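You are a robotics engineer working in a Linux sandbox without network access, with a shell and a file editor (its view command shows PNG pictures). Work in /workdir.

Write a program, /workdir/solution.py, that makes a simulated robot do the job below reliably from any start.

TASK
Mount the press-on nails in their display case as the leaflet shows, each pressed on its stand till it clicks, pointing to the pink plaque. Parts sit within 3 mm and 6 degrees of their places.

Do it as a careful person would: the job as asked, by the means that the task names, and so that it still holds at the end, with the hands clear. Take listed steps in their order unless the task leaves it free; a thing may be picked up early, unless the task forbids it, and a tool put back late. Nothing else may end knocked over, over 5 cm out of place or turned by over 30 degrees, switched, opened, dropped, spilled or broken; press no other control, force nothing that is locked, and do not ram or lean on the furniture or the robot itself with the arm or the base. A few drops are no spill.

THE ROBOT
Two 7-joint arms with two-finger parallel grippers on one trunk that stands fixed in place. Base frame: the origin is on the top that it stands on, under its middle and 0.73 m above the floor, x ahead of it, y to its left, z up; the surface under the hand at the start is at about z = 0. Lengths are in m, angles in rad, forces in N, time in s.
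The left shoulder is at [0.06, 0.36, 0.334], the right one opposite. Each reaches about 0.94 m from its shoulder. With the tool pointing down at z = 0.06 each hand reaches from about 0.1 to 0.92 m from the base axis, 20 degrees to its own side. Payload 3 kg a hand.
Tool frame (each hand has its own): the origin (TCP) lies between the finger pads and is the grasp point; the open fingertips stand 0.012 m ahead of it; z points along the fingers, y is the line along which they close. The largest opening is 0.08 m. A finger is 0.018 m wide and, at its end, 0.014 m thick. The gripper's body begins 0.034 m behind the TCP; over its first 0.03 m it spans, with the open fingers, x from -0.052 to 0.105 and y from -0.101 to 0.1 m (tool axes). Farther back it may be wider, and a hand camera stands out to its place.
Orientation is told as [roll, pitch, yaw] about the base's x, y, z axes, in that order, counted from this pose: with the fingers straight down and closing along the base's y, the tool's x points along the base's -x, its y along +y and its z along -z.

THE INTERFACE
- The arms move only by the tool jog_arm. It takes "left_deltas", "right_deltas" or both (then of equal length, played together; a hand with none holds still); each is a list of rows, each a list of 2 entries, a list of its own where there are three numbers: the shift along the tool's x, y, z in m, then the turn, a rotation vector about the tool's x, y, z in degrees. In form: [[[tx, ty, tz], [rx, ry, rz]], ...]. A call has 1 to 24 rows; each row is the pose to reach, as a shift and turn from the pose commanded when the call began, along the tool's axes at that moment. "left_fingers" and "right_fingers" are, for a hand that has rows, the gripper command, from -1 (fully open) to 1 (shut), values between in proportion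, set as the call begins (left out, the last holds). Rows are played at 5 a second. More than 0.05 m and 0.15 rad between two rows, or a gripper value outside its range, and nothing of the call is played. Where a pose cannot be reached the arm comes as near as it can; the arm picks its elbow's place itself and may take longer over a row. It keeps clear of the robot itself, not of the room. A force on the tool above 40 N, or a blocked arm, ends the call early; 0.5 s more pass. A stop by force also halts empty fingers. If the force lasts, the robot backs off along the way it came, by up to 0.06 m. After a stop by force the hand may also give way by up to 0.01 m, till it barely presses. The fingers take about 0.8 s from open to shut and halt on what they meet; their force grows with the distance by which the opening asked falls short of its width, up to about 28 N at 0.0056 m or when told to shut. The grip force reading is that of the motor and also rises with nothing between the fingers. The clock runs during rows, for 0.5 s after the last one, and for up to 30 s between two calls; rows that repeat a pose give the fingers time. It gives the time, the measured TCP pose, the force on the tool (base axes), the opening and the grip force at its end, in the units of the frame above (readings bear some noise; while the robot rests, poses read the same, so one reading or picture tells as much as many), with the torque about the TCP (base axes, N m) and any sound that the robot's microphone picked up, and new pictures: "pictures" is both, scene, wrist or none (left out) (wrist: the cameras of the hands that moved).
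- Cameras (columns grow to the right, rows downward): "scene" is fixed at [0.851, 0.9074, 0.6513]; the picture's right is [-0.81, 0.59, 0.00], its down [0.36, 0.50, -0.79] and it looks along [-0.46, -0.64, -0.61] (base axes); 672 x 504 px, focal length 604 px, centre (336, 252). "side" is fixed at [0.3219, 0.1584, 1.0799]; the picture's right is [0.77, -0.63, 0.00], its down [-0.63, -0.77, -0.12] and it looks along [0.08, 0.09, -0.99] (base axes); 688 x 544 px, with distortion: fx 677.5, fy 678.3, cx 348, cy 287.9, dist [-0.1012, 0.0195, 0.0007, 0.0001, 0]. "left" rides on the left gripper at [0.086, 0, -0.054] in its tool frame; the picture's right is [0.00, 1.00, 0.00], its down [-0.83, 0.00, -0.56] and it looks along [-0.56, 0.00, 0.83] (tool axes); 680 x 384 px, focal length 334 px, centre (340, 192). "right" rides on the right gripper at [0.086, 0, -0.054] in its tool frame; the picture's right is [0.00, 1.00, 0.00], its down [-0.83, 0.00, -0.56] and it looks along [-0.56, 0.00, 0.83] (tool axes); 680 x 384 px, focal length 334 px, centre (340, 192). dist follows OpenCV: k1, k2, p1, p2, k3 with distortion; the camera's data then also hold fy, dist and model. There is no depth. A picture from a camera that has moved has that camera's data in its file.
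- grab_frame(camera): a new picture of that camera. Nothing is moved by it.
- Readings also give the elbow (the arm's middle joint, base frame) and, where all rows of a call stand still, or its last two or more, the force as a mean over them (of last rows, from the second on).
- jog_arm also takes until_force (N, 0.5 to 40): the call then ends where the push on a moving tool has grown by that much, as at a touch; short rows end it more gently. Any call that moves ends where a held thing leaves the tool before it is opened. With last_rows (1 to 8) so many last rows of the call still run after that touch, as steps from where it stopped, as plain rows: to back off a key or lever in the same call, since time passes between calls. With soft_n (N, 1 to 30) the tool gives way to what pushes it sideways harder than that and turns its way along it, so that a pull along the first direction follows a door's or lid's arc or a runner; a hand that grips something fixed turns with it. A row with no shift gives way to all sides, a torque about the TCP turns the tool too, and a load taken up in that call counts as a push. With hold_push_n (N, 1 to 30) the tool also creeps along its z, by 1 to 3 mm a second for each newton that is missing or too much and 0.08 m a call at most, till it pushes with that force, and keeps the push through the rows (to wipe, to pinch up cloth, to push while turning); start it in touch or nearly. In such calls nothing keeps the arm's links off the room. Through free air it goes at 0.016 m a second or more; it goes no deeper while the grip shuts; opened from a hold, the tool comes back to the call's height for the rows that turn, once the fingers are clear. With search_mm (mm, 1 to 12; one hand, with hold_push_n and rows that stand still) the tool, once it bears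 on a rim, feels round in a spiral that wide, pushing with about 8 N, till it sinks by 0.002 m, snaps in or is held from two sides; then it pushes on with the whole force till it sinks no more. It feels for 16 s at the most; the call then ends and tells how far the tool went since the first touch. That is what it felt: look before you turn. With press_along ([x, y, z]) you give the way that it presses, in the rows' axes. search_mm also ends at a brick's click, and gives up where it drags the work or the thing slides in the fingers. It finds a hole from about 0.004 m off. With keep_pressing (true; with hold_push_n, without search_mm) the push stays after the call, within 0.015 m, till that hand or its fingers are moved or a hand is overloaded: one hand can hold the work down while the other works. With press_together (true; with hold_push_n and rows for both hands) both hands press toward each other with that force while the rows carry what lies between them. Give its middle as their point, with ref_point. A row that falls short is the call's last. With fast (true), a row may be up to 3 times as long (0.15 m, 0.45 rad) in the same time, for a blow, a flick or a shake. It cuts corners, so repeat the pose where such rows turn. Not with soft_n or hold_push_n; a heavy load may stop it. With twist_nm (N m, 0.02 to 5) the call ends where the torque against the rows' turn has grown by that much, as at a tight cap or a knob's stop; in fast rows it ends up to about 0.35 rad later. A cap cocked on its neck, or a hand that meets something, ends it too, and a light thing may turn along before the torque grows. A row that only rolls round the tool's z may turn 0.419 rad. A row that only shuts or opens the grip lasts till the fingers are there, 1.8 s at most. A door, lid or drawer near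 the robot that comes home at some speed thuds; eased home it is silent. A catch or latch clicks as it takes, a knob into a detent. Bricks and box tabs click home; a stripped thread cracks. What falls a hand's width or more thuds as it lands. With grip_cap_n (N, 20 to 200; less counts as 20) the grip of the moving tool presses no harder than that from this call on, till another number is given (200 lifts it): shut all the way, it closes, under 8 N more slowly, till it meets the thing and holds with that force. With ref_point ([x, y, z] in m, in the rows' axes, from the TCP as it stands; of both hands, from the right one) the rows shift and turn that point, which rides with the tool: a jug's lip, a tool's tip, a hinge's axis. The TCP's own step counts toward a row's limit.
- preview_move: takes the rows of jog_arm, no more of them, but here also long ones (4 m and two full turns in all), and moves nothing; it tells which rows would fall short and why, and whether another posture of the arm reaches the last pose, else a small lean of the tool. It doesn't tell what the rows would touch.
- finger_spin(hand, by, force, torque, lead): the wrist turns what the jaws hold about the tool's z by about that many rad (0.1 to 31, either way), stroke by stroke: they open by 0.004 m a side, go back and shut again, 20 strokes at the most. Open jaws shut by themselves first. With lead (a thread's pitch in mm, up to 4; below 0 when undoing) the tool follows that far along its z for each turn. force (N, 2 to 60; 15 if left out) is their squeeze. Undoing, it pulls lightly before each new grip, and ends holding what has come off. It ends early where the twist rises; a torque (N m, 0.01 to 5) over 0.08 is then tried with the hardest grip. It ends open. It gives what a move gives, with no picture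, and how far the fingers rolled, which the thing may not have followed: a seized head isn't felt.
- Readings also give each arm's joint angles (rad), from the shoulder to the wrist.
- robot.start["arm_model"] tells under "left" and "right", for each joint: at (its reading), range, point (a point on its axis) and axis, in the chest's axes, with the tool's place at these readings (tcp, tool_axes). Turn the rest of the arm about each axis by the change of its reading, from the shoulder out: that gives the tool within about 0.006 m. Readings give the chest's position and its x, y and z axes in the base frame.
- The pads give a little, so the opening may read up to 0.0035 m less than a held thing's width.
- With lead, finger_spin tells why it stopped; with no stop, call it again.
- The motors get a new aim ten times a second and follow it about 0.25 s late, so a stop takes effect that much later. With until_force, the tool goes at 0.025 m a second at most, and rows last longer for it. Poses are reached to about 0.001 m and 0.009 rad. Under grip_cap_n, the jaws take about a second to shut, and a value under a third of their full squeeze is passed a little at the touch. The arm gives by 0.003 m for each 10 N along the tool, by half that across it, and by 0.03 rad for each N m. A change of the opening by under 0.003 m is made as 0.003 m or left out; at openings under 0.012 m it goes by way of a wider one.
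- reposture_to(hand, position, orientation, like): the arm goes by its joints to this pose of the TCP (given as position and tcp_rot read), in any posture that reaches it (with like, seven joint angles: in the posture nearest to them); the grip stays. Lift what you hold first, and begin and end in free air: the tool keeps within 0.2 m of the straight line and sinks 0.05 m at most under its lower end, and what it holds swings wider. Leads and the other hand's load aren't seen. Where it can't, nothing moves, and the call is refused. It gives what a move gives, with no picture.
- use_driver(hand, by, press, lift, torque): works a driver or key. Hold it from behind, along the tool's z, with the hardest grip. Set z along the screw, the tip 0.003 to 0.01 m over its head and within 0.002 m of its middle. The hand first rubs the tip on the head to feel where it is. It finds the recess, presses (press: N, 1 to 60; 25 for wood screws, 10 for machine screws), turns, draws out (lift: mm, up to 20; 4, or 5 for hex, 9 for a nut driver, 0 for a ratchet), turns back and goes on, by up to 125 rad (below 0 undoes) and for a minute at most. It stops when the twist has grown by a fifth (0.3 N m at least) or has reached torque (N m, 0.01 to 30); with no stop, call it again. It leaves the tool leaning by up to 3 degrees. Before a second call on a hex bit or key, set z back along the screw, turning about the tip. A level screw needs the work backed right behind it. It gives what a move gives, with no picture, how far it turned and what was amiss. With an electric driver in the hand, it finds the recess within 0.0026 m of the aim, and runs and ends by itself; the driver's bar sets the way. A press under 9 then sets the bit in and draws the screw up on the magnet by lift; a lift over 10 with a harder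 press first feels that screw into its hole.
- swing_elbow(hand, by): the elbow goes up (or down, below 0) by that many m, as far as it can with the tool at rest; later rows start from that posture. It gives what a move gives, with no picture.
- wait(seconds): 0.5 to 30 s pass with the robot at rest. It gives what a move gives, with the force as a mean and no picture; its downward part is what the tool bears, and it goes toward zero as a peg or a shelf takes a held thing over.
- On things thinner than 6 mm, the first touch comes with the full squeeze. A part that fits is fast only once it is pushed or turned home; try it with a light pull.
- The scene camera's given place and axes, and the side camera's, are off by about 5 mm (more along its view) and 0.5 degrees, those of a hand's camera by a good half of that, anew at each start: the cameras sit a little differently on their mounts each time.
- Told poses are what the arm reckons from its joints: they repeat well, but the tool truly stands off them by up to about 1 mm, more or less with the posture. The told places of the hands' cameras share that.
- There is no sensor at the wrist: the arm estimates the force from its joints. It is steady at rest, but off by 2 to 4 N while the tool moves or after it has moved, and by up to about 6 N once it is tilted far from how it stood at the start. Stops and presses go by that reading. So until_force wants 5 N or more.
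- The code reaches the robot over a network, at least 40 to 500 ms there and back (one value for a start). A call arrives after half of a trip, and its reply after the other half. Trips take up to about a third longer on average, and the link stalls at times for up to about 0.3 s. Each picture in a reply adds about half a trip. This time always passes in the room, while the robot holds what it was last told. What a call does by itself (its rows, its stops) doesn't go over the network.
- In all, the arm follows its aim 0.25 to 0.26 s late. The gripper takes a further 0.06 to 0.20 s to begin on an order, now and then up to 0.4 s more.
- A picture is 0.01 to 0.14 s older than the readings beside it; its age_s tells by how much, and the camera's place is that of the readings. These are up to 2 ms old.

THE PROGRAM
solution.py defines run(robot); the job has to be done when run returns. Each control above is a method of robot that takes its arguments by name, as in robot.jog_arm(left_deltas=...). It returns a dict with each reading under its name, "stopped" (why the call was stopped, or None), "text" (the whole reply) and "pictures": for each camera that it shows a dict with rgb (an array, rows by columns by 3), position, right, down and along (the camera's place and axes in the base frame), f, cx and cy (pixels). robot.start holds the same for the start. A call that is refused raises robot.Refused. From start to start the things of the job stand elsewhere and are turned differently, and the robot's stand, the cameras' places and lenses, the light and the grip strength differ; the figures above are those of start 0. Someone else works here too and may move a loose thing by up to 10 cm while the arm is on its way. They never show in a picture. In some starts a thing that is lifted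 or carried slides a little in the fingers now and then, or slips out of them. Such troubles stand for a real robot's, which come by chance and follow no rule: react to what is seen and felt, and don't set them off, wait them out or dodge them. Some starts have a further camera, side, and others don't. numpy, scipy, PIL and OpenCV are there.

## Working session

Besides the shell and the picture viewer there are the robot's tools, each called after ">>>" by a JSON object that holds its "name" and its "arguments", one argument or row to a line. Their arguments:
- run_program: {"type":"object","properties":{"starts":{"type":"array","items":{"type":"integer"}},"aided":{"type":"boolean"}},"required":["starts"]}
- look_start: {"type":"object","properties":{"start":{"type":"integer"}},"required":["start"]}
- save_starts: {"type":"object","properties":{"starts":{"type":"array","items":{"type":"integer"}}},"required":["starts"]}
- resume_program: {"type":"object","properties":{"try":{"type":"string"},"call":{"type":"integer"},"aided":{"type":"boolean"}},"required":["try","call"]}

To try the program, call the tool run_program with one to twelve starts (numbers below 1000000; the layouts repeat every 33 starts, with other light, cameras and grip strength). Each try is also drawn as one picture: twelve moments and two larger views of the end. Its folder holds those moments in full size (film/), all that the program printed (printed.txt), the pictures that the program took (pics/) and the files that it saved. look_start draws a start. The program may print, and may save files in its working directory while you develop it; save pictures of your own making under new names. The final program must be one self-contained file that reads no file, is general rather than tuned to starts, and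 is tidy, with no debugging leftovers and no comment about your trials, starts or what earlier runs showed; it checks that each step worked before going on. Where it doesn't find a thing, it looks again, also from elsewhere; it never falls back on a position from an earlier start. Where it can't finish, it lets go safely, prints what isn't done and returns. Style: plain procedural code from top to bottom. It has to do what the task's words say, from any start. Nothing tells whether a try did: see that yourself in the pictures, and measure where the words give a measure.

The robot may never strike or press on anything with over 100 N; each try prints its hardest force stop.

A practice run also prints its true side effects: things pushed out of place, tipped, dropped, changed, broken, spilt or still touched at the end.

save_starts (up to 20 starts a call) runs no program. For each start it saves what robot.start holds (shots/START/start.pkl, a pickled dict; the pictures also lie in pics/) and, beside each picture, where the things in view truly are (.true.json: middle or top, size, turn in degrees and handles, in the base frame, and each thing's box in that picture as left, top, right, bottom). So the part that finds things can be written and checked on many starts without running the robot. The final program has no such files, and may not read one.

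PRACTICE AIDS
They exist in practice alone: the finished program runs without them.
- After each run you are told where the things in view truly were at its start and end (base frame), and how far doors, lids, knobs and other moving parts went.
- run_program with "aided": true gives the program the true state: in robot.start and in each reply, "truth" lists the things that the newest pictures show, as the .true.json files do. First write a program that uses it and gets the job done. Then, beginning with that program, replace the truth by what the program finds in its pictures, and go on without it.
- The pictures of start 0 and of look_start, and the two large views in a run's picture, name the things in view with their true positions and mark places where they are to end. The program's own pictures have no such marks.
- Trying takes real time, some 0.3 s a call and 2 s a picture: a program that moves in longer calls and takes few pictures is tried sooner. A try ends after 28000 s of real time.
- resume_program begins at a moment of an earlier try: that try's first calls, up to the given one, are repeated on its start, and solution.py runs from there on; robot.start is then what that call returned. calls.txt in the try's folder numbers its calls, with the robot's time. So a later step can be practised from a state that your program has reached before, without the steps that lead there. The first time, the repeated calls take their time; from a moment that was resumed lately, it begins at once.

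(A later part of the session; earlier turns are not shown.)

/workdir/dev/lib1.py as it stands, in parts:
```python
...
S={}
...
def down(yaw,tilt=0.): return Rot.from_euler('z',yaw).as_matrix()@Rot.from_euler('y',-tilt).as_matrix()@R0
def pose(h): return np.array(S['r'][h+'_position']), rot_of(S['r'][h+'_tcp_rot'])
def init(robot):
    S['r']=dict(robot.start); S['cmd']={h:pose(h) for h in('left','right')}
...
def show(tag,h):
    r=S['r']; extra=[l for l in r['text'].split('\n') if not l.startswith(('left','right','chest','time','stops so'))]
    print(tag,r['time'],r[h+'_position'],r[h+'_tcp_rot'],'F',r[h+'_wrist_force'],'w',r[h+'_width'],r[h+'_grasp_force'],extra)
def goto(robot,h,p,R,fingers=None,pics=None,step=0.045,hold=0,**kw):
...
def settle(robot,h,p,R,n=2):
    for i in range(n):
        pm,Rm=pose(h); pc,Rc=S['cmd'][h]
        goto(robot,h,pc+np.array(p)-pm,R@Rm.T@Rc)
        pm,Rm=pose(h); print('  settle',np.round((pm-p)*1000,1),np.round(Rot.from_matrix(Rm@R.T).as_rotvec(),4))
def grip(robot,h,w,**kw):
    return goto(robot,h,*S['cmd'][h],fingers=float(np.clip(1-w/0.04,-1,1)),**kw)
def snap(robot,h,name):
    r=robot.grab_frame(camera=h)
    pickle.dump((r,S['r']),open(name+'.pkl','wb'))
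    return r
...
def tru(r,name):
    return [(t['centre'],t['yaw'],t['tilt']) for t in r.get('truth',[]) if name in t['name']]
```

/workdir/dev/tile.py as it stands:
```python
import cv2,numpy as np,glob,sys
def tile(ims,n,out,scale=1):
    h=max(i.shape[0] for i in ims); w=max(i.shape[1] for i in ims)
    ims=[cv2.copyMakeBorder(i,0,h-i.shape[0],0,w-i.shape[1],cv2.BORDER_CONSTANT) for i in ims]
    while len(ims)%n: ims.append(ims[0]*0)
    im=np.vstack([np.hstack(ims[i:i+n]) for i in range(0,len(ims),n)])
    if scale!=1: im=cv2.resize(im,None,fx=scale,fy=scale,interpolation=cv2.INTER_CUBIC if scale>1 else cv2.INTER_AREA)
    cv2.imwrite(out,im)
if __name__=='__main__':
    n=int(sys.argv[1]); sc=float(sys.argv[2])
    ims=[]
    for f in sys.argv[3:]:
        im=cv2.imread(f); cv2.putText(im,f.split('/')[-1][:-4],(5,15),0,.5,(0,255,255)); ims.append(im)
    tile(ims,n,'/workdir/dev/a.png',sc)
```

>>> {"name": "resume_program", "arguments": {
  "try": "runs/006_start10",
  "call": 34,
  "aided": true
}}

```text
start 10: the program ran to its end; ended at 128 s after 77 calls; force stops 0; side effects: none; picture: runs/011_start10/film.png
truly, at the start (base frame, m): nail display base middle [0.335, 0.227, 0.011], turned -142.0 degrees; nail stand middle [0.38, 0.43, 0.023], turned -101.0 degrees; nail stand middle [0.422, 0.347, 0.023], turned 30.0 degrees; nail stand middle [0.538, 0.453, 0.023], turned 38.0 degrees; nail stand middle [0.589, 0.326, 0.023], turned -153.0 degrees; nail stand middle [0.484, 0.084, 0.023], turned -94.0 degrees; clear cover middle [0.63, 0.277, 0.034], turned -132.0 degrees; red nail tip middle [0.301, -0.035, 0.03], turned -120.0 degrees; blue nail tip middle [0.192, -0.043, 0.03], turned -120.0 degrees; white nail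 tip middle [0.236, 0.024, 0.03], turned 60.0 degrees; purple nail tip middle [0.282, -0.075, 0.03], turned 60.0 degrees; green nail tip middle [0.212, -0.009, 0.031], turned -120.0 degrees; leaflet middle [0.591, -0.036, 0.133], turned -144.0 degrees
truly, at the end (base frame, m): nail display base middle [0.335, 0.227, 0.011], turned -143.0 degrees; nail stand middle [0.38, 0.43, 0.023], turned -101.0 degrees; nail stand middle [0.364, 0.25, 0.037], turned 30.0 degrees; nail stand middle [0.4, 0.276, 0.039], turned 40.0 degrees; nail stand middle [0.589, 0.326, 0.023], turned -153.0 degrees; nail stand middle [0.484, 0.084, 0.023], turned -94.0 degrees; clear cover middle [0.63, 0.277, 0.034], turned -132.0 degrees; red nail tip middle [0.301, -0.035, 0.03], turned -120.0 degrees; blue nail tip middle [0.192, -0.043, 0.03], turned -120.0 degrees; white nail tip middle [0.236, 0.024, 0.03], turned 60.0 degrees; purple nail tip middle [0.282, -0.075, 0.03], turned 60.0 degrees; green nail tip middle [0.212, -0.009, 0.031], turned -120.0 degrees; nail drying block middle [0.257, -0.035, 0.016], turned -120.0 degrees; leaflet middle [0.591, -0.036, 0.133], turned -144.0 degrees; nail polish bottle middle [0.265, -0.47, 0.037], turned -149.0 degrees
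0 [[-0.4, 0.4, -0.2], [-0.4, 0.3, -0.2], [-0.4, 0.3, -0.2], [-0.4, 0.4, -0.2], [-0.4, 0.4, -0.2], [-0.4, 0.3, -0.2]]
1 [[0.4, 0.7, 0.0], [0.4, 0.7, 0.0], [0.4, 0.7, 0.0], [0.4, 0.7, 0.0], [0.4, 0.7, 0.0], [0.4, 0.7, 0.0]]
2 [[0.2, 0.3, -0.5], [0.2, 0.5, -0.5], [0.2, 0.5, -0.5], [0.2, 0.5, -0.5], [0.2, 0.5, -0.5], [0.2, 0.5, -0.5]]
0 [[0.2, 0.5, -0.5], [0.2, 0.5, -0.5], [0.2, 0.5, -0.5], [0.2, 0.5, -0.5], [0.2, 0.5, -0.5], [0.2, 0.5, -0.5]]
1 [[0.3, 0.2, -0.4], [0.3, 0.2, -0.4], [0.3, 0.2, -0.4], [0.3, 0.2, -0.4], [0.3, 0.2, -0.4], [0.3, 0.2, -0.4]]
2 [[0.3, 0.1, -0.4], [0.3, 0.2, -0.4], [0.3, 0.2, -0.4], [0.3, 0.2, -0.4], [0.3, 0.2, -0.4], [0.3, 0.2, -0.4]]
0 [[-0.3, 0.4, -0.2], [-0.3, 0.4, -0.2], [-0.3, 0.4, -0.2], [-0.3, 0.4, -0.2], [-0.3, 0.4, -0.2], [-0.3, 0.4, -0.2]]
1 [[-0.3, 0.0, -0.2], [-0.3, 0.0, -0.2], [-0.3, 0.0, -0.2], [-0.3, 0.0, -0.2], [-0.3, 0.0, -0.2], [-0.3, 0.0, -0.2]]
2 [[-0.1, 0.4, -0.5], [-0.1, 0.5, -0.6], [-0.1, 0.5, -0.5], [-0.1, 0.5, -0.5], [-0.1, 0.5, -0.6], [-0.1, 0.5, -0.6]]
0 [[0.1, 0.6, -0.7], [0.1, 0.6, -0.7], [0.1, 0.6, -0.7], [0.1, 0.6, -0.7], [0.1, 0.6, -0.7], [0.1, 0.6, -0.7]]
1 [[0.1, 1.0, -0.7], [0.1, 1.0, -0.7], [0.1, 1.0, -0.7], [0.1, 1.0, -0.7], [0.1, 1.0, -0.7], [0.1, 1.0, -0.7]]
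2 [[0.6, 0.5, -0.3], [0.6, 0.5, -0.3], [0.6, 0.5, -0.3], [0.6, 0.5, -0.3], [0.6, 0.5, -0.3], [0.6, 0.5, -0.3]]
```

```bash
cd /workdir; cat >> dev/lib1.py <<'E'
def lateral(img):
    """quick: red nail centre column minus finger centre column"""
    im=img.astype(float)
    red=im[...,0]-np.maximum(im[...,1],im[...,2])*1.6
    m=(red>8)[280:380,290:390]
    w=m.sum(1); rows=np.where(w>=w.max()-2)[0]
    cs=[]
    for r in rows:
        x=np.where(m[r])[0]; cs.append((x.min()+x.max())/2+290)
    g=im.mean(2)
    best=min((np.abs(np.interp(c+np.arange(45,85),np.arange(680),g[305:335].mean(0))-np.interp(c-np.arange(45,85),np.arange(680),g[305:335].mean(0))).mean(),c) for c in np.arange(320,360,.1))
    return np.mean(cs),best[1]
def nudge(robot,h,p,axis,tol=0.00015):
    for i in range(15):
        e=(p-pose(h)[0])@axis
        if abs(e)<tol: break
        pc,Rc=S['cmd'][h]
        goto(robot,h,pc+axis*e*0.6,Rc)
    print('nudged',i,round(e*1e3,2))
E
cat dev/lib1.py > solution.py; cat >> solution.py <<'E'
def run(robot):
    init(robot)
    h='left'
    n=np.array([0.301,-0.035,0.036]); Rn=down(np.radians(-30)); y=Rn[:,1]
    goto(robot,h,n+[0,0,0.03],Rn,fingers=1-0.028/0.04)
    goto(robot,h,n,Rn)
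    for i in range(2):
        r=snap(robot,h,'o'); a,b=lateral(r['pictures'][h]['rgb']); off=(a-b)/333.5*0.1; print(a,b,off)
        if i==0: nudge(robot,h,pose(h)[0]+y*off,y)
    p0=pose(h)[0]
    grip(robot,h,0,pics='wrist'); show('grip',h); print(tru(S['r'],'red'),(pose(h)[0]-p0)@y)
    goto(robot,h,n+[0,0,0.08],Rn,pics='wrist'); show('lift',h); print(tru(S['r'],'red'))
    H=np.array([0.3645,0.250]); R=down(np.radians(-53))
    goto(robot,h,[*H,0.11],R)
    p=np.array([*H,0.072])
    goto(robot,h,p,R); settle(robot,h,p,R,1)
    r=snap(robot,h,'over'); print(tru(r,'red'),tru(r,'stand')[1])
    for i in range(8):
        pc,Rc=S['cmd'][h]
        goto(robot,h,pc-[0,0,0.005 if i==0 else 0.0015],Rc,step=0.004); show('press',h); print(tru(S['r'],'red'))
        if 'click' in S['r']['text'] or S['r'][h+'_wrist_force'][2]>28: break
    snap(robot,h,'pressed')
    grip(robot,h,0.026,pics='wrist'); show('open',h); print(tru(S['r'],'red'))
    goto(robot,h,[*H,0.1],R,pics='wrist'); show('up',h); print(tru(S['r'],'red'),tru(S['r'],'stand')[1])
E
```

```text
(no output)
```

>>> {"name": "resume_program", "arguments": {
  "try": "runs/006_start10",
  "call": 34,
  "aided": true
}}

```text
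start 10: the program ran to its end; ended at 61 s after 28 calls; force stops 0; side effects: none; picture: runs/012_start10/film.png
truly, at the start (base frame, m): nail display base middle [0.335, 0.227, 0.011], turned -142.0 degrees; nail stand middle [0.38, 0.43, 0.023], turned -101.0 degrees; nail stand middle [0.422, 0.347, 0.023], turned 30.0 degrees; nail stand middle [0.538, 0.453, 0.023], turned 38.0 degrees; nail stand middle [0.589, 0.326, 0.023], turned -153.0 degrees; nail stand middle [0.484, 0.084, 0.023], turned -94.0 degrees; clear cover middle [0.63, 0.277, 0.034], turned -132.0 degrees; red nail tip middle [0.301, -0.035, 0.03], turned -120.0 degrees; blue nail tip middle [0.192, -0.043, 0.03], turned -120.0 degrees; white nail tip middle [0.236, 0.024, 0.03], turned 60.0 degrees; purple nail tip middle [0.282, -0.075, 0.03], turned 60.0 degrees; green nail tip middle [0.212, -0.009, 0.031], turned -120.0 degrees; leaflet middle [0.591, -0.036, 0.133], turned -144.0 degrees
truly, at the end (base frame, m): nail display base middle [0.335, 0.227, 0.011], turned -143.0 degrees; nail stand middle [0.38, 0.43, 0.023], turned -101.0 degrees; nail stand middle [0.364, 0.25, 0.037], turned 30.0 degrees; nail stand middle [0.399, 0.276, 0.039], turned 40.0 degrees; nail stand middle [0.589, 0.326, 0.023], turned -153.0 degrees; nail stand middle [0.484, 0.084, 0.023], turned -94.0 degrees; clear cover middle [0.63, 0.277, 0.034], turned -132.0 degrees; red nail tip middle [0.388, 0.251, 0.024], turned 28.0 degrees; blue nail tip middle [0.192, -0.043, 0.03], turned -120.0 degrees; white nail tip middle [0.236, 0.024, 0.03], turned 60.0 degrees; purple nail tip middle [0.282, -0.075, 0.03], turned 60.0 degrees; green nail tip middle [0.212, -0.009,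 0.031], turned -120.0 degrees; nail drying block middle [0.257, -0.035, 0.016], turned -120.0 degrees; leaflet middle [0.591, -0.036, 0.133], turned -144.0 degrees
327.05 331.0000000000025 -0.0011844077961026957
nudged 9 -0.09
330.9230769230769 331.0000000000025 -2.3065390382487414e-05
grip 48.1 [0.3, -0.0358, 0.0359] [0.005, -0.005, -0.523] F [1.4, -1.3, -1.2] w 0.0154 40.1 []
[([0.301, -0.035, 0.031], -120.0, 3)] -4.9999999999994487e-05
lift 49.2 [0.3004, -0.0348, 0.1155] [0.005, -0.005, -0.523] F [1.5, -1.1, -0.4] w 0.0147 39.9 []
[([0.301, -0.035, 0.108], -120.0, 23)]
  settle [0.1 0.2 0.2] [-0.0004 -0.0028  0.    ]
[([0.364, 0.251, 0.065], -143.0, 23)] ([0.364, 0.25, 0.037], 30.0, 0)
press 54.3 [0.3643, 0.2503, 0.067] [0.002, -0.002, -0.925] F [-0.8, -1.9, -0.3] w 0.0147 39.7 []
[([0.364, 0.251, 0.059], -143.0, 23)]
press 55.1 [0.3644, 0.2503, 0.066] [0.002, -0.002, -0.925] F [-0.7, -1.4, -0.1] w 0.0147 39.3 []
[([0.364, 0.251, 0.058], -143.0, 23)]
press 55.9 [0.365, 0.2499, 0.0662] [0.002, -0.003, -0.923] F [-0.1, -0.4, 9.2] w 0.0147 39.5 []
[([0.365, 0.25, 0.058], -143.0, 23)]
press 56.7 [0.365, 0.2495, 0.0662] [0.004, -0.005, -0.923] F [-1.1, 1.1, 14.8] w 0.0147 39.6 []
[([0.365, 0.25, 0.058], -143.0, 23)]
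press 57.5 [0.3656, 0.2492, 0.0662] [0.005, -0.005, -0.923] F [-5.8, 1.4, 26.0] w 0.0147 39.9 []
[([0.365, 0.25, 0.059], -143.0, 24)]
press 58.2 [0.3652, 0.2496, 0.0661] [0.006, -0.005, -0.925] F [-7.4, 0.6, 31.5] w 0.0147 39.4 []
[([0.365, 0.25, 0.058], -143.0, 24)]
open 59.9 [0.3653, 0.2496, 0.066] [0.005, -0.005, -0.923] F [1.3, -2.4, 0.4] w 0.0257 0.1 []
[([0.388, 0.251, 0.024], 28.0, 178)]
up 60.8 [0.3644, 0.2502, 0.1002] [0.005, -0.007, -0.923] F [0.5, -3.1, -0.5] w 0.0257 0.0 []
[([0.388, 0.251, 0.024], 28.0, 180)] ([0.364, 0.25, 0.037], 30.0, 0)
```

```bash
cd /workdir; cat > dev/zoom.py <<'E'
import cv2,sys,glob
from tile import tile
n=int(sys.argv[1]); sc=float(sys.argv[2])
ims=[]
for x in sys.argv[3:]:
    i=cv2.convertScaleAbs(cv2.imread(x)[234:384,260:420],alpha=1.5); cv2.putText(i,x.split('/')[-1][:3],(2,10),0,.3,(0,255,255)); ims.append(i)
tile(ims,n,'/workdir/dev/a.png',sc)
E
python3 dev/zoom.py 3 3 $(ls runs/012_start10/pics/*_left.png | tail -n +3 | head -6)
```

```text
(no output)
```

View /workdir/dev/a.png

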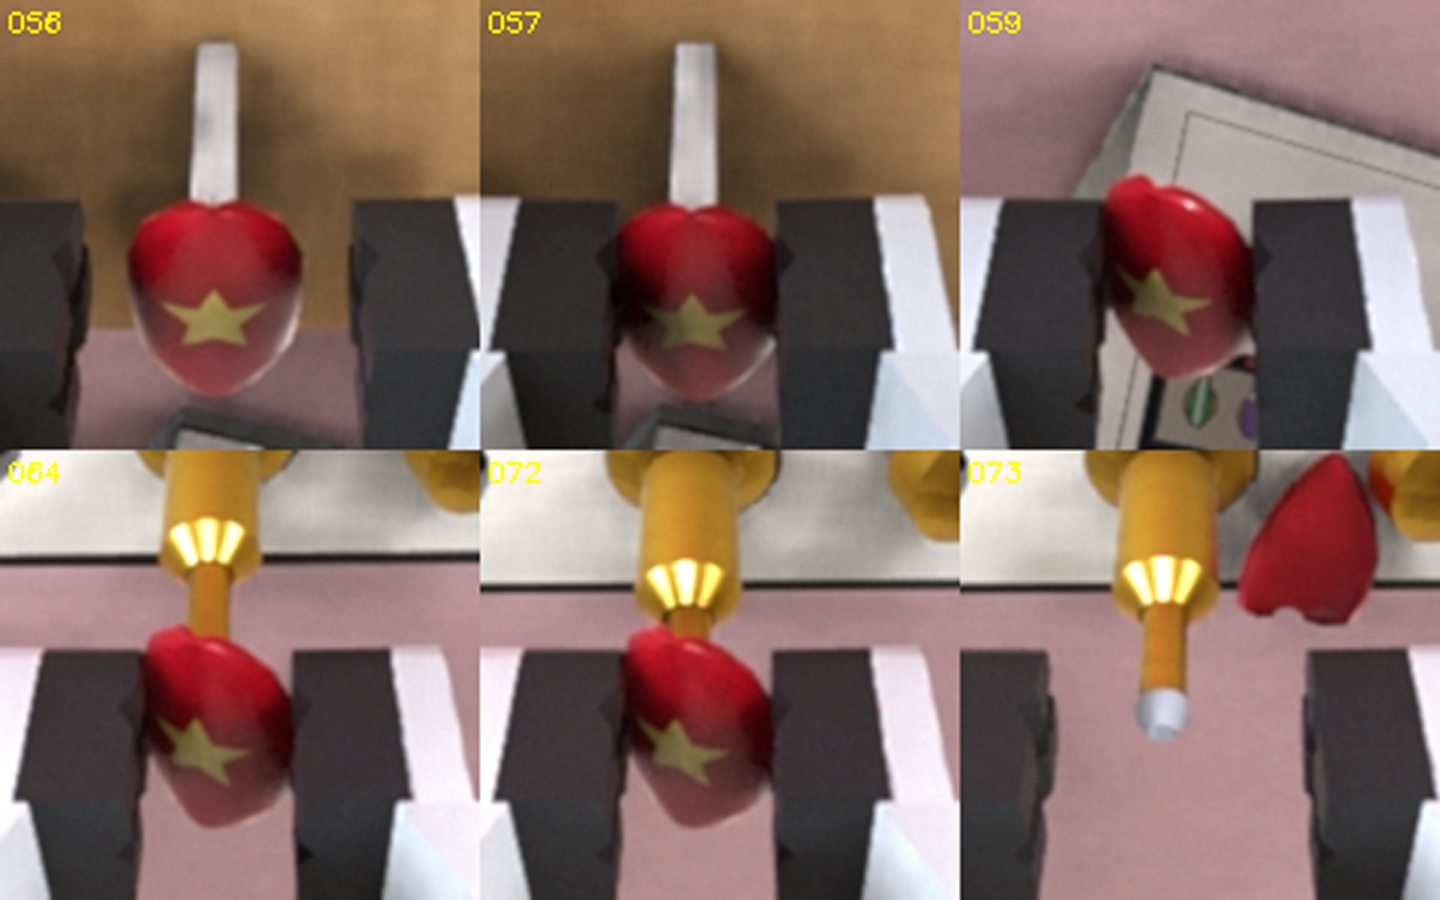

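```bash
cd /workdir; cat dev/lib1.py > solution.py; cat >> solution.py <<'E'
def run(robot):
    init(robot)
    r=goto(robot,'right',[0.35,-0.15,0.5],down(0.6))
    h='left'
    B=np.array([0.335,0.227]); a=np.radians(-142.3); ex=np.array([np.cos(a),np.sin(a)])
    R=down(np.radians(-52))
    for k,s,err in ((-2,[0.422,0.347],0),(-1,[0.538,0.453],0.001),(0,[0.38,0.43],0.002),(1,[0.589,0.326],0.003),(2,[0.484,0.084],0)):
        Rp=R if k!=1 else down(np.radians(-42))
        goto(robot,h,[*s,0.12],Rp,fingers=1-0.024/0.04)
        goto(robot,h,[*s,0.028],Rp)
        grip(robot,h,0)
        goto(robot,h,[*s,0.13],Rp)
        H=B+ex*0.038*k+np.array([-ex[1],ex[0]])*err
        goto(robot,h,[*H,0.13],R)
        goto(robot,h,[*H,0.053],R,pics='wrist'); show('overhole',h); print(tru(S['r'],'stand'))
        pc,Rc=S['cmd'][h]
        goto(robot,h,pc-[0,0,0.02],Rc,step=0.002,until_force=6); show('in',h)
        if pose(h)[0][2]>0.044:
            goto(robot,h,*S['cmd'][h],hold=3,hold_push_n=8,search_mm=4); show('search',h); S['cmd'][h]=pose(h)
        grip(robot,h,0.022)
        goto(robot,h,[*H,0.12],R,pics='wrist'); print(tru(S['r'],'stand'),tru(S['r'],'base'))
E
```

```text
(no output)
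```

>>> {"name": "run_program", "arguments": {
  "starts": [10],
  "aided": true
}}

```text
start 10: the program ran to its end; ended at 95 s after 51 calls; force stops 0; side effects: none; picture: runs/013_start10/film.png
truly, at the start (base frame, m): nail display base middle [0.335, 0.227, 0.011], turned -142.0 degrees; nail stand middle [0.38, 0.43, 0.023], turned -101.0 degrees; nail stand middle [0.422, 0.347, 0.023], turned 30.0 degrees; nail stand middle [0.538, 0.453, 0.023], turned 38.0 degrees; nail stand middle [0.589, 0.326, 0.023], turned -153.0 degrees; nail stand middle [0.484, 0.084, 0.023], turned -94.0 degrees; clear cover middle [0.63, 0.277, 0.034], turned -132.0 degrees; red nail tip middle [0.301, -0.035, 0.03], turned -120.0 degrees; blue nail tip middle [0.192, -0.043, 0.03], turned -120.0 degrees; white nail tip middle [0.236, 0.024, 0.03], turned 60.0 degrees; purple nail tip middle [0.282, -0.075, 0.03], turned 60.0 degrees; green nail tip middle [0.212, -0.009, 0.031], turned -120.0 degrees; leaflet middle [0.591, -0.036, 0.133], turned -144.0 degrees
truly, at the end (base frame, m): nail display base middle [0.336, 0.227, 0.011], turned -142.0 degrees; nail stand middle [0.335, 0.227, 0.037], turned -103.0 degrees; nail stand middle [0.396, 0.273, 0.037], turned 30.0 degrees; nail stand middle [0.366, 0.25, 0.037], turned 38.0 degrees; nail stand middle [0.306, 0.204, 0.037], turned -150.0 degrees; nail stand middle [0.276, 0.181, 0.037], turned -88.0 degrees; clear cover middle [0.63, 0.277, 0.034], turned -132.0 degrees; red nail tip middle [0.301, -0.035, 0.03], turned -120.0 degrees; blue nail tip middle [0.192, -0.043, 0.03], turned -120.0 degrees; white nail tip middle [0.236, 0.024, 0.03], turned 60.0 degrees; purple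 nail tip middle [0.282, -0.075, 0.03], turned 60.0 degrees; green nail tip middle [0.212, -0.009, 0.031], turned -120.0 degrees; nail drying block middle [0.257, -0.035, 0.016], turned -120.0 degrees; leaflet middle [0.591, -0.036, 0.133], turned -144.0 degrees
F [-0.3, 1.3, 1.2] w 0.011 39.8 ['the left tool went since the first touch: [-0.0039, 0.0014, -0.0074]', 'stopped in row 4 (left hand): it sank and bears again, or is held from two sides; the commanded pose is now the measured one']
[([0.334, 0.227, 0.037], -103.0, 0), ([0.395, 0.273, 0.037], 29.0, 0), ([0.365, 0.25, 0.037], 38.0, 0), ([0.589, 0.326, 0.023], -153.0, 0), ([0.484, 0.084, 0.023], -94.0, 0)] [([0.335, 0.227, 0.011], -143.0, 0)]
overhole 63.1 [0.3062, 0.2005, 0.0535] [0.0, -0.005, -0.909] F [1.8, -0.6, -1.0] w 0.011 39.8 []
[([0.334, 0.227, 0.037], -103.0, 0), ([0.395, 0.273, 0.037], 29.0, 0), ([0.365, 0.25, 0.037], 38.0, 0), ([0.307, 0.201, 0.048], -150.0, 0), ([0.484, 0.084, 0.023], -94.0, 0)]
in 64.5 [0.3062, 0.2005, 0.049] [0.0, -0.005, -0.909] F [1.1, -0.9, -0.6] w 0.011 40.3 ["stopped in row 4 (left hand): the force on the tool changed by as much as was asked; the commanded pose now lies on the row's line, as far along as the tool got"]
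search 74.2 [0.304, 0.2037, 0.0416] [0.002, 0.0, -0.908] F [1.2, -2.8, -1.3] w 0.011 40.0 ['the left tool went since the first touch: [-0.0023, 0.0031, -0.0072]', 'stopped in row 4 (left hand): it sank and bears again, or is held from two sides; the commanded pose is now the measured one']
[([0.334, 0.227, 0.037], -103.0, 0), ([0.395, 0.273, 0.037], 29.0, 0), ([0.365, 0.25, 0.037], 38.0, 0), ([0.305, 0.204, 0.037], -150.0, 0), ([0.484, 0.084, 0.023], -94.0, 0)] [([0.335, 0.227, 0.011], -143.0, 0)]
overhole 84.8 [0.2748, 0.1805, 0.0531] [0.002, 0.0, -0.907] F [-0.2, -1.2, -1.4] w 0.011 39.8 []
[([0.334, 0.227, 0.037], -103.0, 0), ([0.395, 0.273, 0.037], 29.0, 0), ([0.365, 0.25, 0.037], 38.0, 0), ([0.305, 0.204, 0.037], -150.0, 0), ([0.276, 0.18, 0.049], -89.0, 0)]
in 86.4 [0.2742, 0.1808, 0.0474] [0.0, 0.002, -0.907] F [1.5, -2.1, -1.3] w 0.011 40.0 ["stopped in row 5 (left hand): the force on the tool changed by as much as was asked; the commanded pose now lies on the row's line, as far along as the tool got"]
search 93.3 [0.2748, 0.1802, 0.041] [0.011, 0.004, -0.903] F [-0.2, 0.0, -0.3] w 0.011 40.0 ['the left tool went since the first touch: [0.0001, -0.0009, -0.0004]', 'stopped in row 4 (left hand): it sank and bears again, or is held from two sides; the commanded pose is now the measured one']
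[([0.335, 0.227, 0.037], -103.0, 0), ([0.396, 0.273, 0.037], 30.0, 0), ([0.366, 0.25, 0.037], 38.0, 0), ([0.306, 0.204, 0.037], -150.0, 0), ([0.276, 0.181, 0.037], -88.0, 0)] [([0.336, 0.227, 0.011], -142.0, 0)]
```

```bash
cd /workdir
cat >> dev/lib1.py <<'E'
def lateral(img,col,r0=280):
    im=cv2.GaussianBlur(img.astype(np.float32),(0,0),0.7); R,G,B=im[...,0],im[...,1],im[...,2]
    sc={'red':R-1.6*np.maximum(G,B)-8,'blue':B-1.3*R-3,'green':G-1.3*R-2,'purple':B-1.5*G-3,'white':B-0.8*np.percentile(B[300:350,315:350],70)}[col]
    m=(sc>0)[r0:384,296:368]
    w=np.array([np.ptp(np.where(x)[0]) if x.any() else 0 for x in m]); rows=np.where(w>=w.max()-2)[0]
    cs=[]
    for r in rows:
        x=np.where(m[r])[0]; cs.append((x.min()+x.max())/2+296)
    g=im.mean(2)
    best=min((np.abs(np.interp(c+np.arange(45,85),np.arange(680),g[305:335].mean(0))-np.interp(c-np.arange(45,85),np.arange(680),g[305:335].mean(0))).mean(),c) for c in np.arange(320,360,.1))
    return np.mean(cs),best[1]
E
cat > dev/exp_nail.py <<'E'
def run(robot):
    init(robot)
    h='left'
    B=np.array([0.3355,0.227]); a=np.radians(-142.3); ex=np.array([np.cos(a),np.sin(a)])
    N={'red':([0.301,-0.035],-120),'blue':([0.192,-0.043],-120),'white':([0.236,0.024],60),'purple':([0.282,-0.075],60),'green':([0.212,-0.009],-120)}
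    for k,(col,(z,cap)) in enumerate(zip(N,PARAMS)):
        n=np.array([*N[col][0],z]); Rn=down(np.radians(-30)); y=Rn[:,1]
        goto(robot,h,n+[0,0,0.09],Rn,fingers=1-0.025/0.04)
        goto(robot,h,n+[0,0,0.02],Rn)
        goto(robot,h,n*[1,1,0]+[0,0,0.038],Rn)
        r=snap(robot,h,'o'+col); c1,c2=lateral(r['pictures'][h]['rgb'],col); off=(c1-c2)/333.5*0.1
        p=pose(h)[0]+y*off
        goto(robot,h,n+y*((p-n)@y),Rn)
        nudge(robot,h,p,y)
        p0=pose(h)[0]
        grip(robot,h,0,pics='wrist',grip_cap_n=cap); print(col,z,cap,'off %.2f moved %.2f'%(off*1e3,(pose(h)[0]-p0)@y*1e3),'grip',tru(S['r'],col),S['r'][h+'_width'],S['r'][h+'_grasp_force'])
        pc,Rc=S['cmd'][h]
        goto(robot,h,pc+[0,0,0.012],Rc,step=0.003); print(' lift',tru(S['r'],col),pose(h)[0][2])
        goto(robot,h,n+[0,0,0.08],Rn,pics='wrist'); print(' lift',tru(S['r'],col),pose(h)[0][2])
        H=B+ex*0.038*(k-2); R=down(np.radians(-52.3 if N[col][1]<0 else -232.3))
        if N[col][1]>0: goto(robot,h,[*H,0.12],down(np.radians(-140)))
        goto(robot,h,[*H,0.12],R)
        p=np.array([*H,z+0.036])
        goto(robot,h,p,R); settle(robot,h,p,R,1)
        r=snap(robot,h,'over'+col); print(' over',H.round(4),tru(r,col))
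        pc,Rc=S['cmd'][h]
        for i in range(8):
            pc,Rc=S['cmd'][h]
            goto(robot,h,pc-[0,0,0.005 if i==0 else 0.0015],Rc,step=0.004); print('  ',pose(h)[0][2],S['r'][h+'_wrist_force'][2],tru(S['r'],col))
            if 'click' in S['r']['text'] or S['r'][h+'_wrist_force'][2]>26: break
        show(' press',h)
        grip(robot,h,0.022)
        goto(robot,h,[*H,0.12],R,pics='wrist'); print(' up',tru(S['r'],col))
        if N[col][1]>0: goto(robot,h,[*H,0.12],down(np.radians(-140)))
E
(cat dev/lib1.py; echo "PARAMS=[(0.031,200),(0.031,20),(0.033,200),(0.036,20),(0.036,200)]"; cat dev/exp_nail.py) > solution.py
```

```text
(no output)
```

>>> {"name": "resume_program", "arguments": {
  "try": "runs/013_start10",
  "call": 51,
  "aided": true
}}

```text
start 10: the program ran to its end; ended at 230 s after 118 calls; force stops 1, the hardest at 118 N; side effects: none; picture: runs/014_start10/film.png
truly, at the start (base frame, m): nail display base middle [0.335, 0.227, 0.011], turned -142.0 degrees; nail stand middle [0.38, 0.43, 0.023], turned -101.0 degrees; nail stand middle [0.422, 0.347, 0.023], turned 30.0 degrees; nail stand middle [0.538, 0.453, 0.023], turned 38.0 degrees; nail stand middle [0.589, 0.326, 0.023], turned -153.0 degrees; nail stand middle [0.484, 0.084, 0.023], turned -94.0 degrees; clear cover middle [0.63, 0.277, 0.034], turned -132.0 degrees; red nail tip middle [0.301, -0.035, 0.03], turned -120.0 degrees; blue nail tip middle [0.192, -0.043, 0.03], turned -120.0 degrees; white nail tip middle [0.236, 0.024, 0.03], turned 60.0 degrees; purple nail tip middle [0.282, -0.075, 0.03], turned 60.0 degrees; green nail tip middle [0.212, -0.009, 0.031], turned -120.0 degrees; leaflet middle [0.591, -0.036,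 0.133], turned -144.0 degrees
truly, at the end (base frame, m): nail display base middle [0.336, 0.227, 0.011], turned -142.0 degrees; nail stand middle [0.335, 0.227, 0.037], turned -103.0 degrees; nail stand middle [0.397, 0.273, 0.037], turned 29.0 degrees; nail stand middle [0.366, 0.25, 0.037], turned 39.0 degrees; nail stand middle [0.306, 0.204, 0.037], turned -150.0 degrees; nail stand middle [0.264, 0.163, 0.029], turned -52.0 degrees; clear cover middle [0.63, 0.277, 0.034], turned -132.0 degrees; red nail tip middle [0.395, 0.275, 0.058], turned -142.0 degrees; blue nail tip middle [0.365, 0.252, 0.058], turned -142.0 degrees; white nail tip middle [0.351, 0.173, 0.003], turned 59.0 degrees; purple nail tip middle [0.315, 0.195, 0.031], turned -142.0 degrees; green nail tip middle [0.277, 0.198, 0.024], turned 84.0 degrees; nail drying block middle [0.257, -0.034, 0.016], turned -121.0 degrees; leaflet middle [0.591, -0.036, 0.133], turned -144.0 degrees
40.1
 lift [([0.235, 0.024, 0.043], 59.0, 1)] 0.0451
 lift [([0.236, 0.024, 0.111], 59.0, 1)] 0.1126
  settle [-0.5  0.1 -0.5] [ 0.004  -0.002  -0.0068]
 over [0.3355 0.227 ] [([0.336, 0.227, 0.067], -143.0, 0)]
   0.0643 -2.5 [([0.336, 0.227, 0.062], -143.0, 0)]
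   0.0626 -1.5 [([0.336, 0.227, 0.061], -143.0, 0)]
   0.0612 -1.3 [([0.336, 0.227, 0.059], -143.0, 0)]
   0.061 0.9 [([0.336, 0.227, 0.059], -143.0, 0)]
   0.0608 10.5 [([0.337, 0.227, 0.059], -143.0, 0)]
   0.0606 14.5 [([0.337, 0.227, 0.059], -143.0, 0)]
   0.0604 22.5 [([0.337, 0.227, 0.059], -143.0, 1)]
   0.059 22.6 [([0.337, 0.227, 0.058], -143.0, 8)]
 press 165.5 [0.3361, 0.2266, 0.059] [-0.007, 0.003, 2.222] F [-3.3, -0.9, 22.6] w 0.0134 40.3 []
 up [([0.351, 0.173, 0.003], 59.0, 180)]
nudged 2 0.15
purple 0.036 20 off -0.72 moved 0.32 grip [([0.282, -0.075, 0.031], 59.0, 2)] 0.0134 16.8
 lift [([0.282, -0.074, 0.043], 59.0, 2)] 0.0477
 lift [([0.281, -0.074, 0.11], 59.0, 2)] 0.1154
  settle [ 2.  -1.7 -0.5] [-0.0028  0.0004 -0.0048]
 over [0.3054 0.2038] [([0.308, 0.203, 0.066], -143.0, 2)]
   0.0678 0.3 [([0.308, 0.204, 0.062], -143.0, 2)]
   0.0657 -0.5 [([0.307, 0.204, 0.06], -143.0, 2)]
   0.0648 10.2 [([0.308, 0.203, 0.059], -143.0, 2)]
   0.0646 13.7 [([0.308, 0.203, 0.059], -143.0, 2)]
   0.0635 16.2 [([0.307, 0.203, 0.058], -143.0, 4)]
   0.0627 16.3 [([0.307, 0.203, 0.058], -142.0, 6)]
   0.0622 16.8 [([0.307, 0.202, 0.058], -141.0, 9)]
   0.061 15.1 [([0.307, 0.202, 0.057], -141.0, 16)]
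 press 199.9 [0.3065, 0.2019, 0.061] [-0.005, 0.005, 2.234] F [1.3, -3.4, 15.1] w 0.0139 21.8 []
 up [([0.315, 0.195, 0.031], -142.0, 52)]
nudged 0 0.11
green 0.036 200 off 0.45 moved 0.05 grip [([0.212, -0.008, 0.031], -121.0, 5)] 0.0119 39.9
 lift [([0.212, -0.008, 0.042], -121.0, 5)] 0.0476
 lift [([0.211, -0.009, 0.111], -121.0, 5)] 0.1158
  settle [-1.1 -0.  -0.4] [-0.0012  0.0016  0.0038]
 over [0.2754 0.1805] [([0.274, 0.182, 0.067], -143.0, 5)]
   0.0666 -2.0 [([0.275, 0.182, 0.062], -143.0, 5)]
   0.0659 -0.2 [([0.275, 0.182, 0.061], -143.0, 5)]
   0.064 -0.5 [([0.275, 0.182, 0.059], -143.0, 5)]
   0.0623 -1.0 [([0.274, 0.181, 0.057], -143.0, 5)]
   0.0607 -2.1 [([0.275, 0.182, 0.055], -143.0, 5)]
   0.0596 -1.9 [([0.275, 0.182, 0.054], -143.0, 5)]
   0.0582 0.8 [([0.275, 0.182, 0.053], -143.0, 5)]
   0.056 -1.1 [([0.275, 0.182, 0.051], -143.0, 5)]
 press 226.7 [0.2751, 0.1806, 0.056] [-0.002, -0.002, -0.909] F [0.2, -0.8, -1.1] w 0.0119 39.7 []
 up [([0.277, 0.198, 0.024], 84.0, 180)]
```

```bash
cd /workdir; head -34 runs/014_start10/printed.txt | cut -c1-250; grep -n -i stop runs/014_start10/calls.txt
```

```text
nudged 2 -0.02
red 0.031 200 off -0.62 moved 0.00 grip [([0.301, -0.035, 0.031], -120.0, 4)] 0.0152 40.3
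 lift [([0.301, -0.036, 0.043], -120.0, 4)] 0.0432
 lift [([0.301, -0.035, 0.111], -120.0, 4)] 0.1109
  settle [-0.1 -0.1  0. ] [ 0.0016  0.0012 -0.0032]
 over [0.3956 0.2735] [([0.396, 0.274, 0.067], -142.0, 4)]
   0.0627 0.4 [([0.396, 0.275, 0.062], -142.0, 4)]
   0.0606 0.4 [([0.395, 0.274, 0.061], -142.0, 4)]
   0.0599 0.9 [([0.396, 0.274, 0.06], -142.0, 4)]
   0.0593 5.3 [([0.396, 0.274, 0.059], -142.0, 4)]
   0.0591 11.3 [([0.396, 0.274, 0.059], -142.0, 4)]
   0.0587 13.3 [([0.396, 0.274, 0.058], -142.0, 4)]
   0.0582 17.8 [([0.396, 0.275, 0.058], -142.0, 4)]
   0.0582 24.1 [([0.396, 0.275, 0.058], -142.0, 4)]
 press 115.5 [0.3959, 0.2735, 0.0582] [0.0, 0.0, -0.915] F [-5.5, -1.0, 24.1] w 0.0152 40.5 []
 up [([0.395, 0.275, 0.058], -142.0, 0)]
nudged 0 0.14
blue 0.031 20 off -1.36 moved 0.30 grip [([0.193, -0.043, 0.031], -121.0, 2)] 0.013 16.7
 lift [([0.192, -0.043, 0.043], -121.0, 2)] 0.0426
 lift [([0.193, -0.043, 0.111], -121.0, 2)] 0.1108
  settle [-0.3 -0.   0.3] [ 0.0042 -0.0005 -0.0012]
 over [0.3656 0.2502] [([0.366, 0.251, 0.067], -143.0, 2)]
   0.0622 -1.1 [([0.366, 0.251, 0.063], -143.0, 2)]
   0.0605 -2.0 [([0.366, 0.251, 0.061], -143.0, 2)]
   0.0591 0.7 [([0.366, 0.251, 0.059], -143.0, 2)]
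   0.0589 6.3 [([0.366, 0.251, 0.059], -143.0, 2)]
   0.0576 10.7 [([0.366, 0.251, 0.058], -143.0, 2)]
   0.0574 16.9 [([0.366, 0.251, 0.058], -142.0, 2)]
   0.0571 21.1 [([0.366, 0.251, 0.058], -142.0, 2)]
   0.0563 22.3 [([0.366, 0.251, 0.058], -142.0, 2)]
 press 139.4 [0.3659, 0.2498, 0.0563] [0.002, 0.0, -0.918] F [-2.9, -1.2, 22.3] w 0.0134 18.7 []
 up [([0.365, 0.252, 0.058], -142.0, 0)]
nudged 0 0.06
white 0.033 200 off -1.53 moved 0.14 grip [([0.236, 0.024, 0.03], 60.0, 1)] 0.0134 40.1
```

View /workdir/runs/014_start10/film.png

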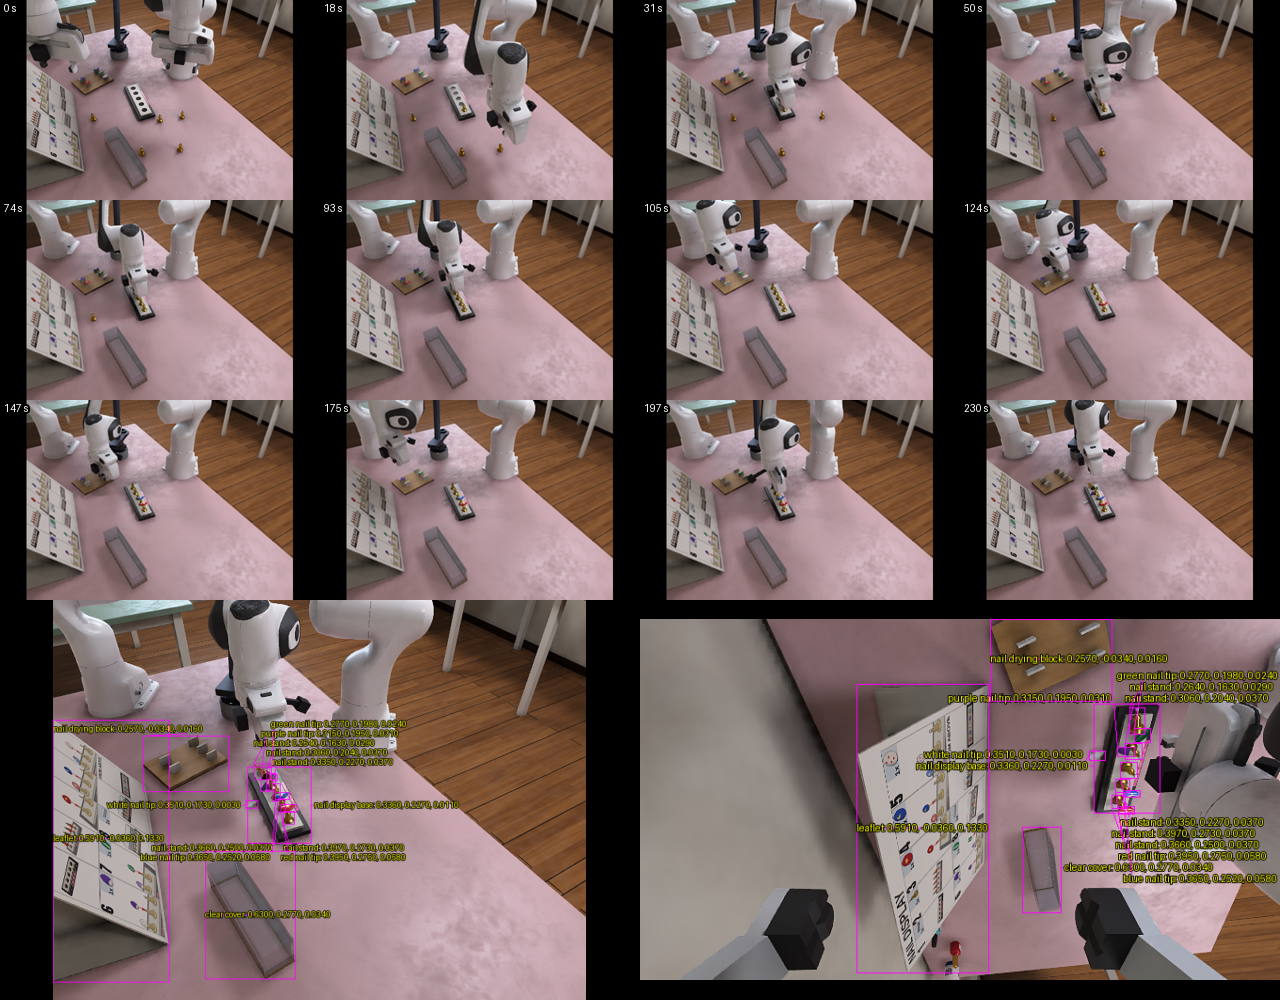

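```bash
cd /workdir; cat >> dev/lib1.py <<'E'
class Logged:
    def __init__(s,r): s.r=r; s.start=r.start; s.Refused=r.Refused; s.n=0; s.f=open('log.txt','w')
    def __getattr__(s,name):
        def f(**kw):
            s.n+=1
            r=getattr(s.r,name)(**kw)
            a={k:(v if not k.endswith('deltas') else (len(v),np.round(v[-1],4).tolist())) for k,v in kw.items()}
            h='left' if 'left' in str(kw) else 'right'
            extra=[l for l in r['text'].split('\n') if not l.startswith(('left','right','chest','time','stops so'))]
            print(s.n,name,a,'->',r.get('time'),r.get(h+'_position'),r.get(h+'_tcp_rot'),'F',r.get(h+'_wrist_force'),r.get(h+'_width'),r.get(h+'_joint angles'),extra,[k for k in r if not k.startswith(('left','right','chest','time','text','stopped','truth','pictures'))],file=s.f,flush=True)
            return r
        return f
E
sed -i 's/^    init(robot)/    robot=Logged(robot); init(robot)/' dev/exp_nail.py
(cat dev/lib1.py; echo "PARAMS=[(0.031,200),(0.031,20),(0.031,200),(0.031,200)]"; cat dev/exp_nail.py) > solution.py
```

```text
(no output)
```

>>> {"name": "resume_program", "arguments": {
  "try": "runs/013_start10",
  "call": 51,
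  "aided": true
}}

```text
start 10: the program ran to its end; ended at 215 s after 106 calls; force stops 0; side effects: none; picture: runs/015_start10/film.png
truly, at the start (base frame, m): nail display base middle [0.335, 0.227, 0.011], turned -142.0 degrees; nail stand middle [0.38, 0.43, 0.023], turned -101.0 degrees; nail stand middle [0.422, 0.347, 0.023], turned 30.0 degrees; nail stand middle [0.538, 0.453, 0.023], turned 38.0 degrees; nail stand middle [0.589, 0.326, 0.023], turned -153.0 degrees; nail stand middle [0.484, 0.084, 0.023], turned -94.0 degrees; clear cover middle [0.63, 0.277, 0.034], turned -132.0 degrees; red nail tip middle [0.301, -0.035, 0.03], turned -120.0 degrees; blue nail tip middle [0.192, -0.043, 0.03], turned -120.0 degrees; white nail tip middle [0.236, 0.024, 0.03], turned 60.0 degrees; purple nail tip middle [0.282, -0.075, 0.03], turned 60.0 degrees; green nail tip middle [0.212, -0.009, 0.031], turned -120.0 degrees; leaflet middle [0.591, -0.036, 0.133], turned -144.0 degrees
truly, at the end (base frame, m): nail display base middle [0.336, 0.227, 0.011], turned -142.0 degrees; nail stand middle [0.336, 0.227, 0.037], turned -101.0 degrees; nail stand middle [0.397, 0.273, 0.037], turned 28.0 degrees; nail stand middle [0.366, 0.25, 0.037], turned 39.0 degrees; nail stand middle [0.306, 0.204, 0.037], turned -150.0 degrees; nail stand middle [0.276, 0.181, 0.037], turned -88.0 degrees; clear cover middle [0.63, 0.277, 0.034], turned -132.0 degrees; red nail tip middle [0.395, 0.275, 0.058], turned -143.0 degrees; blue nail tip middle [0.365, 0.252, 0.058], turned -142.0 degrees; white nail tip middle [0.405, 0.198, 0.003], turned -56.0 degrees; purple nail tip middle [0.36, 0.131, 0.003], turned -169.0 degrees; green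 nail tip middle [0.212, -0.009, 0.031], turned -120.0 degrees; nail drying block middle [0.257, -0.035, 0.016], turned -120.0 degrees; leaflet middle [0.591, -0.036, 0.133], turned -144.0 degrees
0.275, 0.058], -143.0, 2)]
   0.058 23.0 [([0.396, 0.275, 0.058], -143.0, 2)]
   0.0581 27.5 [([0.396, 0.275, 0.058], -143.0, 2)]
 press 117.7 [0.3953, 0.2738, 0.0581] [0.002, -0.004, -0.918] F [-3.3, -1.3, 27.5] w 0.0154 40.8 []
 up [([0.395, 0.275, 0.058], -143.0, 0)]
nudged 1 0.14
blue 0.031 20 off -0.83 moved 0.27 grip [([0.192, -0.043, 0.031], -120.0, 2)] 0.013 17.8
 lift [([0.192, -0.043, 0.042], -120.0, 2)] 0.0427
 lift [([0.192, -0.043, 0.111], -120.0, 2)] 0.1112
  settle [0.1 0.5 0.2] [ 0.      0.     -0.0032]
 over [0.3656 0.2502] [([0.366, 0.252, 0.067], -142.0, 2)]
   0.0627 -1.4 [([0.366, 0.251, 0.063], -142.0, 2)]
   0.0611 0.6 [([0.366, 0.252, 0.061], -142.0, 2)]
   0.0594 0.1 [([0.366, 0.251, 0.059], -142.0, 2)]
   0.0589 5.3 [([0.366, 0.251, 0.059], -142.0, 2)]
   0.058 6.8 [([0.366, 0.251, 0.058], -142.0, 2)]
   0.0577 13.2 [([0.366, 0.251, 0.058], -142.0, 2)]
   0.0572 19.9 [([0.366, 0.251, 0.058], -142.0, 2)]
   0.056 21.0 [([0.366, 0.251, 0.058], -142.0, 2)]
 press 142.6 [0.3655, 0.2502, 0.056] [0.003, -0.004, -0.916] F [-3.3, 0.1, 21.0] w 0.0134 20.0 []
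 up [([0.365, 0.252, 0.058], -142.0, 0)]
nudged 14 -0.25
white 0.031 200 off -1.59 moved 0.00 grip [([0.236, 0.024, 0.03], 59.0, 1)] 0.0134 40.2
 lift [([0.235, 0.024, 0.042], 59.0, 1)] 0.0431
 lift [([0.236, 0.025, 0.11], 59.0, 1)] 0.1111
  settle [ 0.6 -0.2  2.3] [-0.0018  0.0024 -0.0088]
 over [0.3355 0.227 ] [([0.339, 0.224, 0.067], -7.0, 91)]
   0.0693 27.7 [([0.339, 0.224, 0.067], -8.0, 91)]
 press 177.1 [0.3359, 0.2264, 0.0693] [0.002, 0.004, 2.218] F [-5.7, -1.8, 27.7] w 0.0051 40.0 []
 up [([0.405, 0.198, 0.003], -56.0, 180)]
nudged 0 0.03
purple 0.031 200 off -1.28 moved 0.14 grip [([0.282, -0.075, 0.03], 60.0, 0)] 0.0125 40.3
 lift [([0.282, -0.075, 0.042], 60.0, 0)] 0.0423
 lift [([0.282, -0.074, 0.109], 60.0, 0)] 0.1102
  settle [ 0.7 -1.   0.1] [-0.0028  0.0004  0.0052]
 over [0.3054 0.2038] [([0.307, 0.203, 0.066], -142.0, 1)]
   0.0663 -2.3 [([0.307, 0.204, 0.065], -142.0, 1)]
   0.0648 -1.1 [([0.307, 0.204, 0.064], -142.0, 1)]
   0.0631 -1.5 [([0.307, 0.204, 0.062], -142.0, 1)]
   0.0619 -1.1 [([0.307, 0.204, 0.061], -142.0, 1)]
   0.0603 1.1 [([0.307, 0.204, 0.06], -142.0, 1)]
   0.0596 8.7 [([0.307, 0.203, 0.059], -142.0, 1)]
   0.0591 16.0 [([0.307, 0.203, 0.058], -142.0, 1)]
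   0.0581 19.5 [([0.307, 0.203, 0.058], -142.0, 3)]
 press 208.3 [0.3055, 0.2027, 0.0581] [-0.004, 0.003, 2.232] F [-1.7, -3.1, 19.5] w 0.0125 40.1 []
 up [([0.36, 0.131, 0.003], -169.0, 180)]
```

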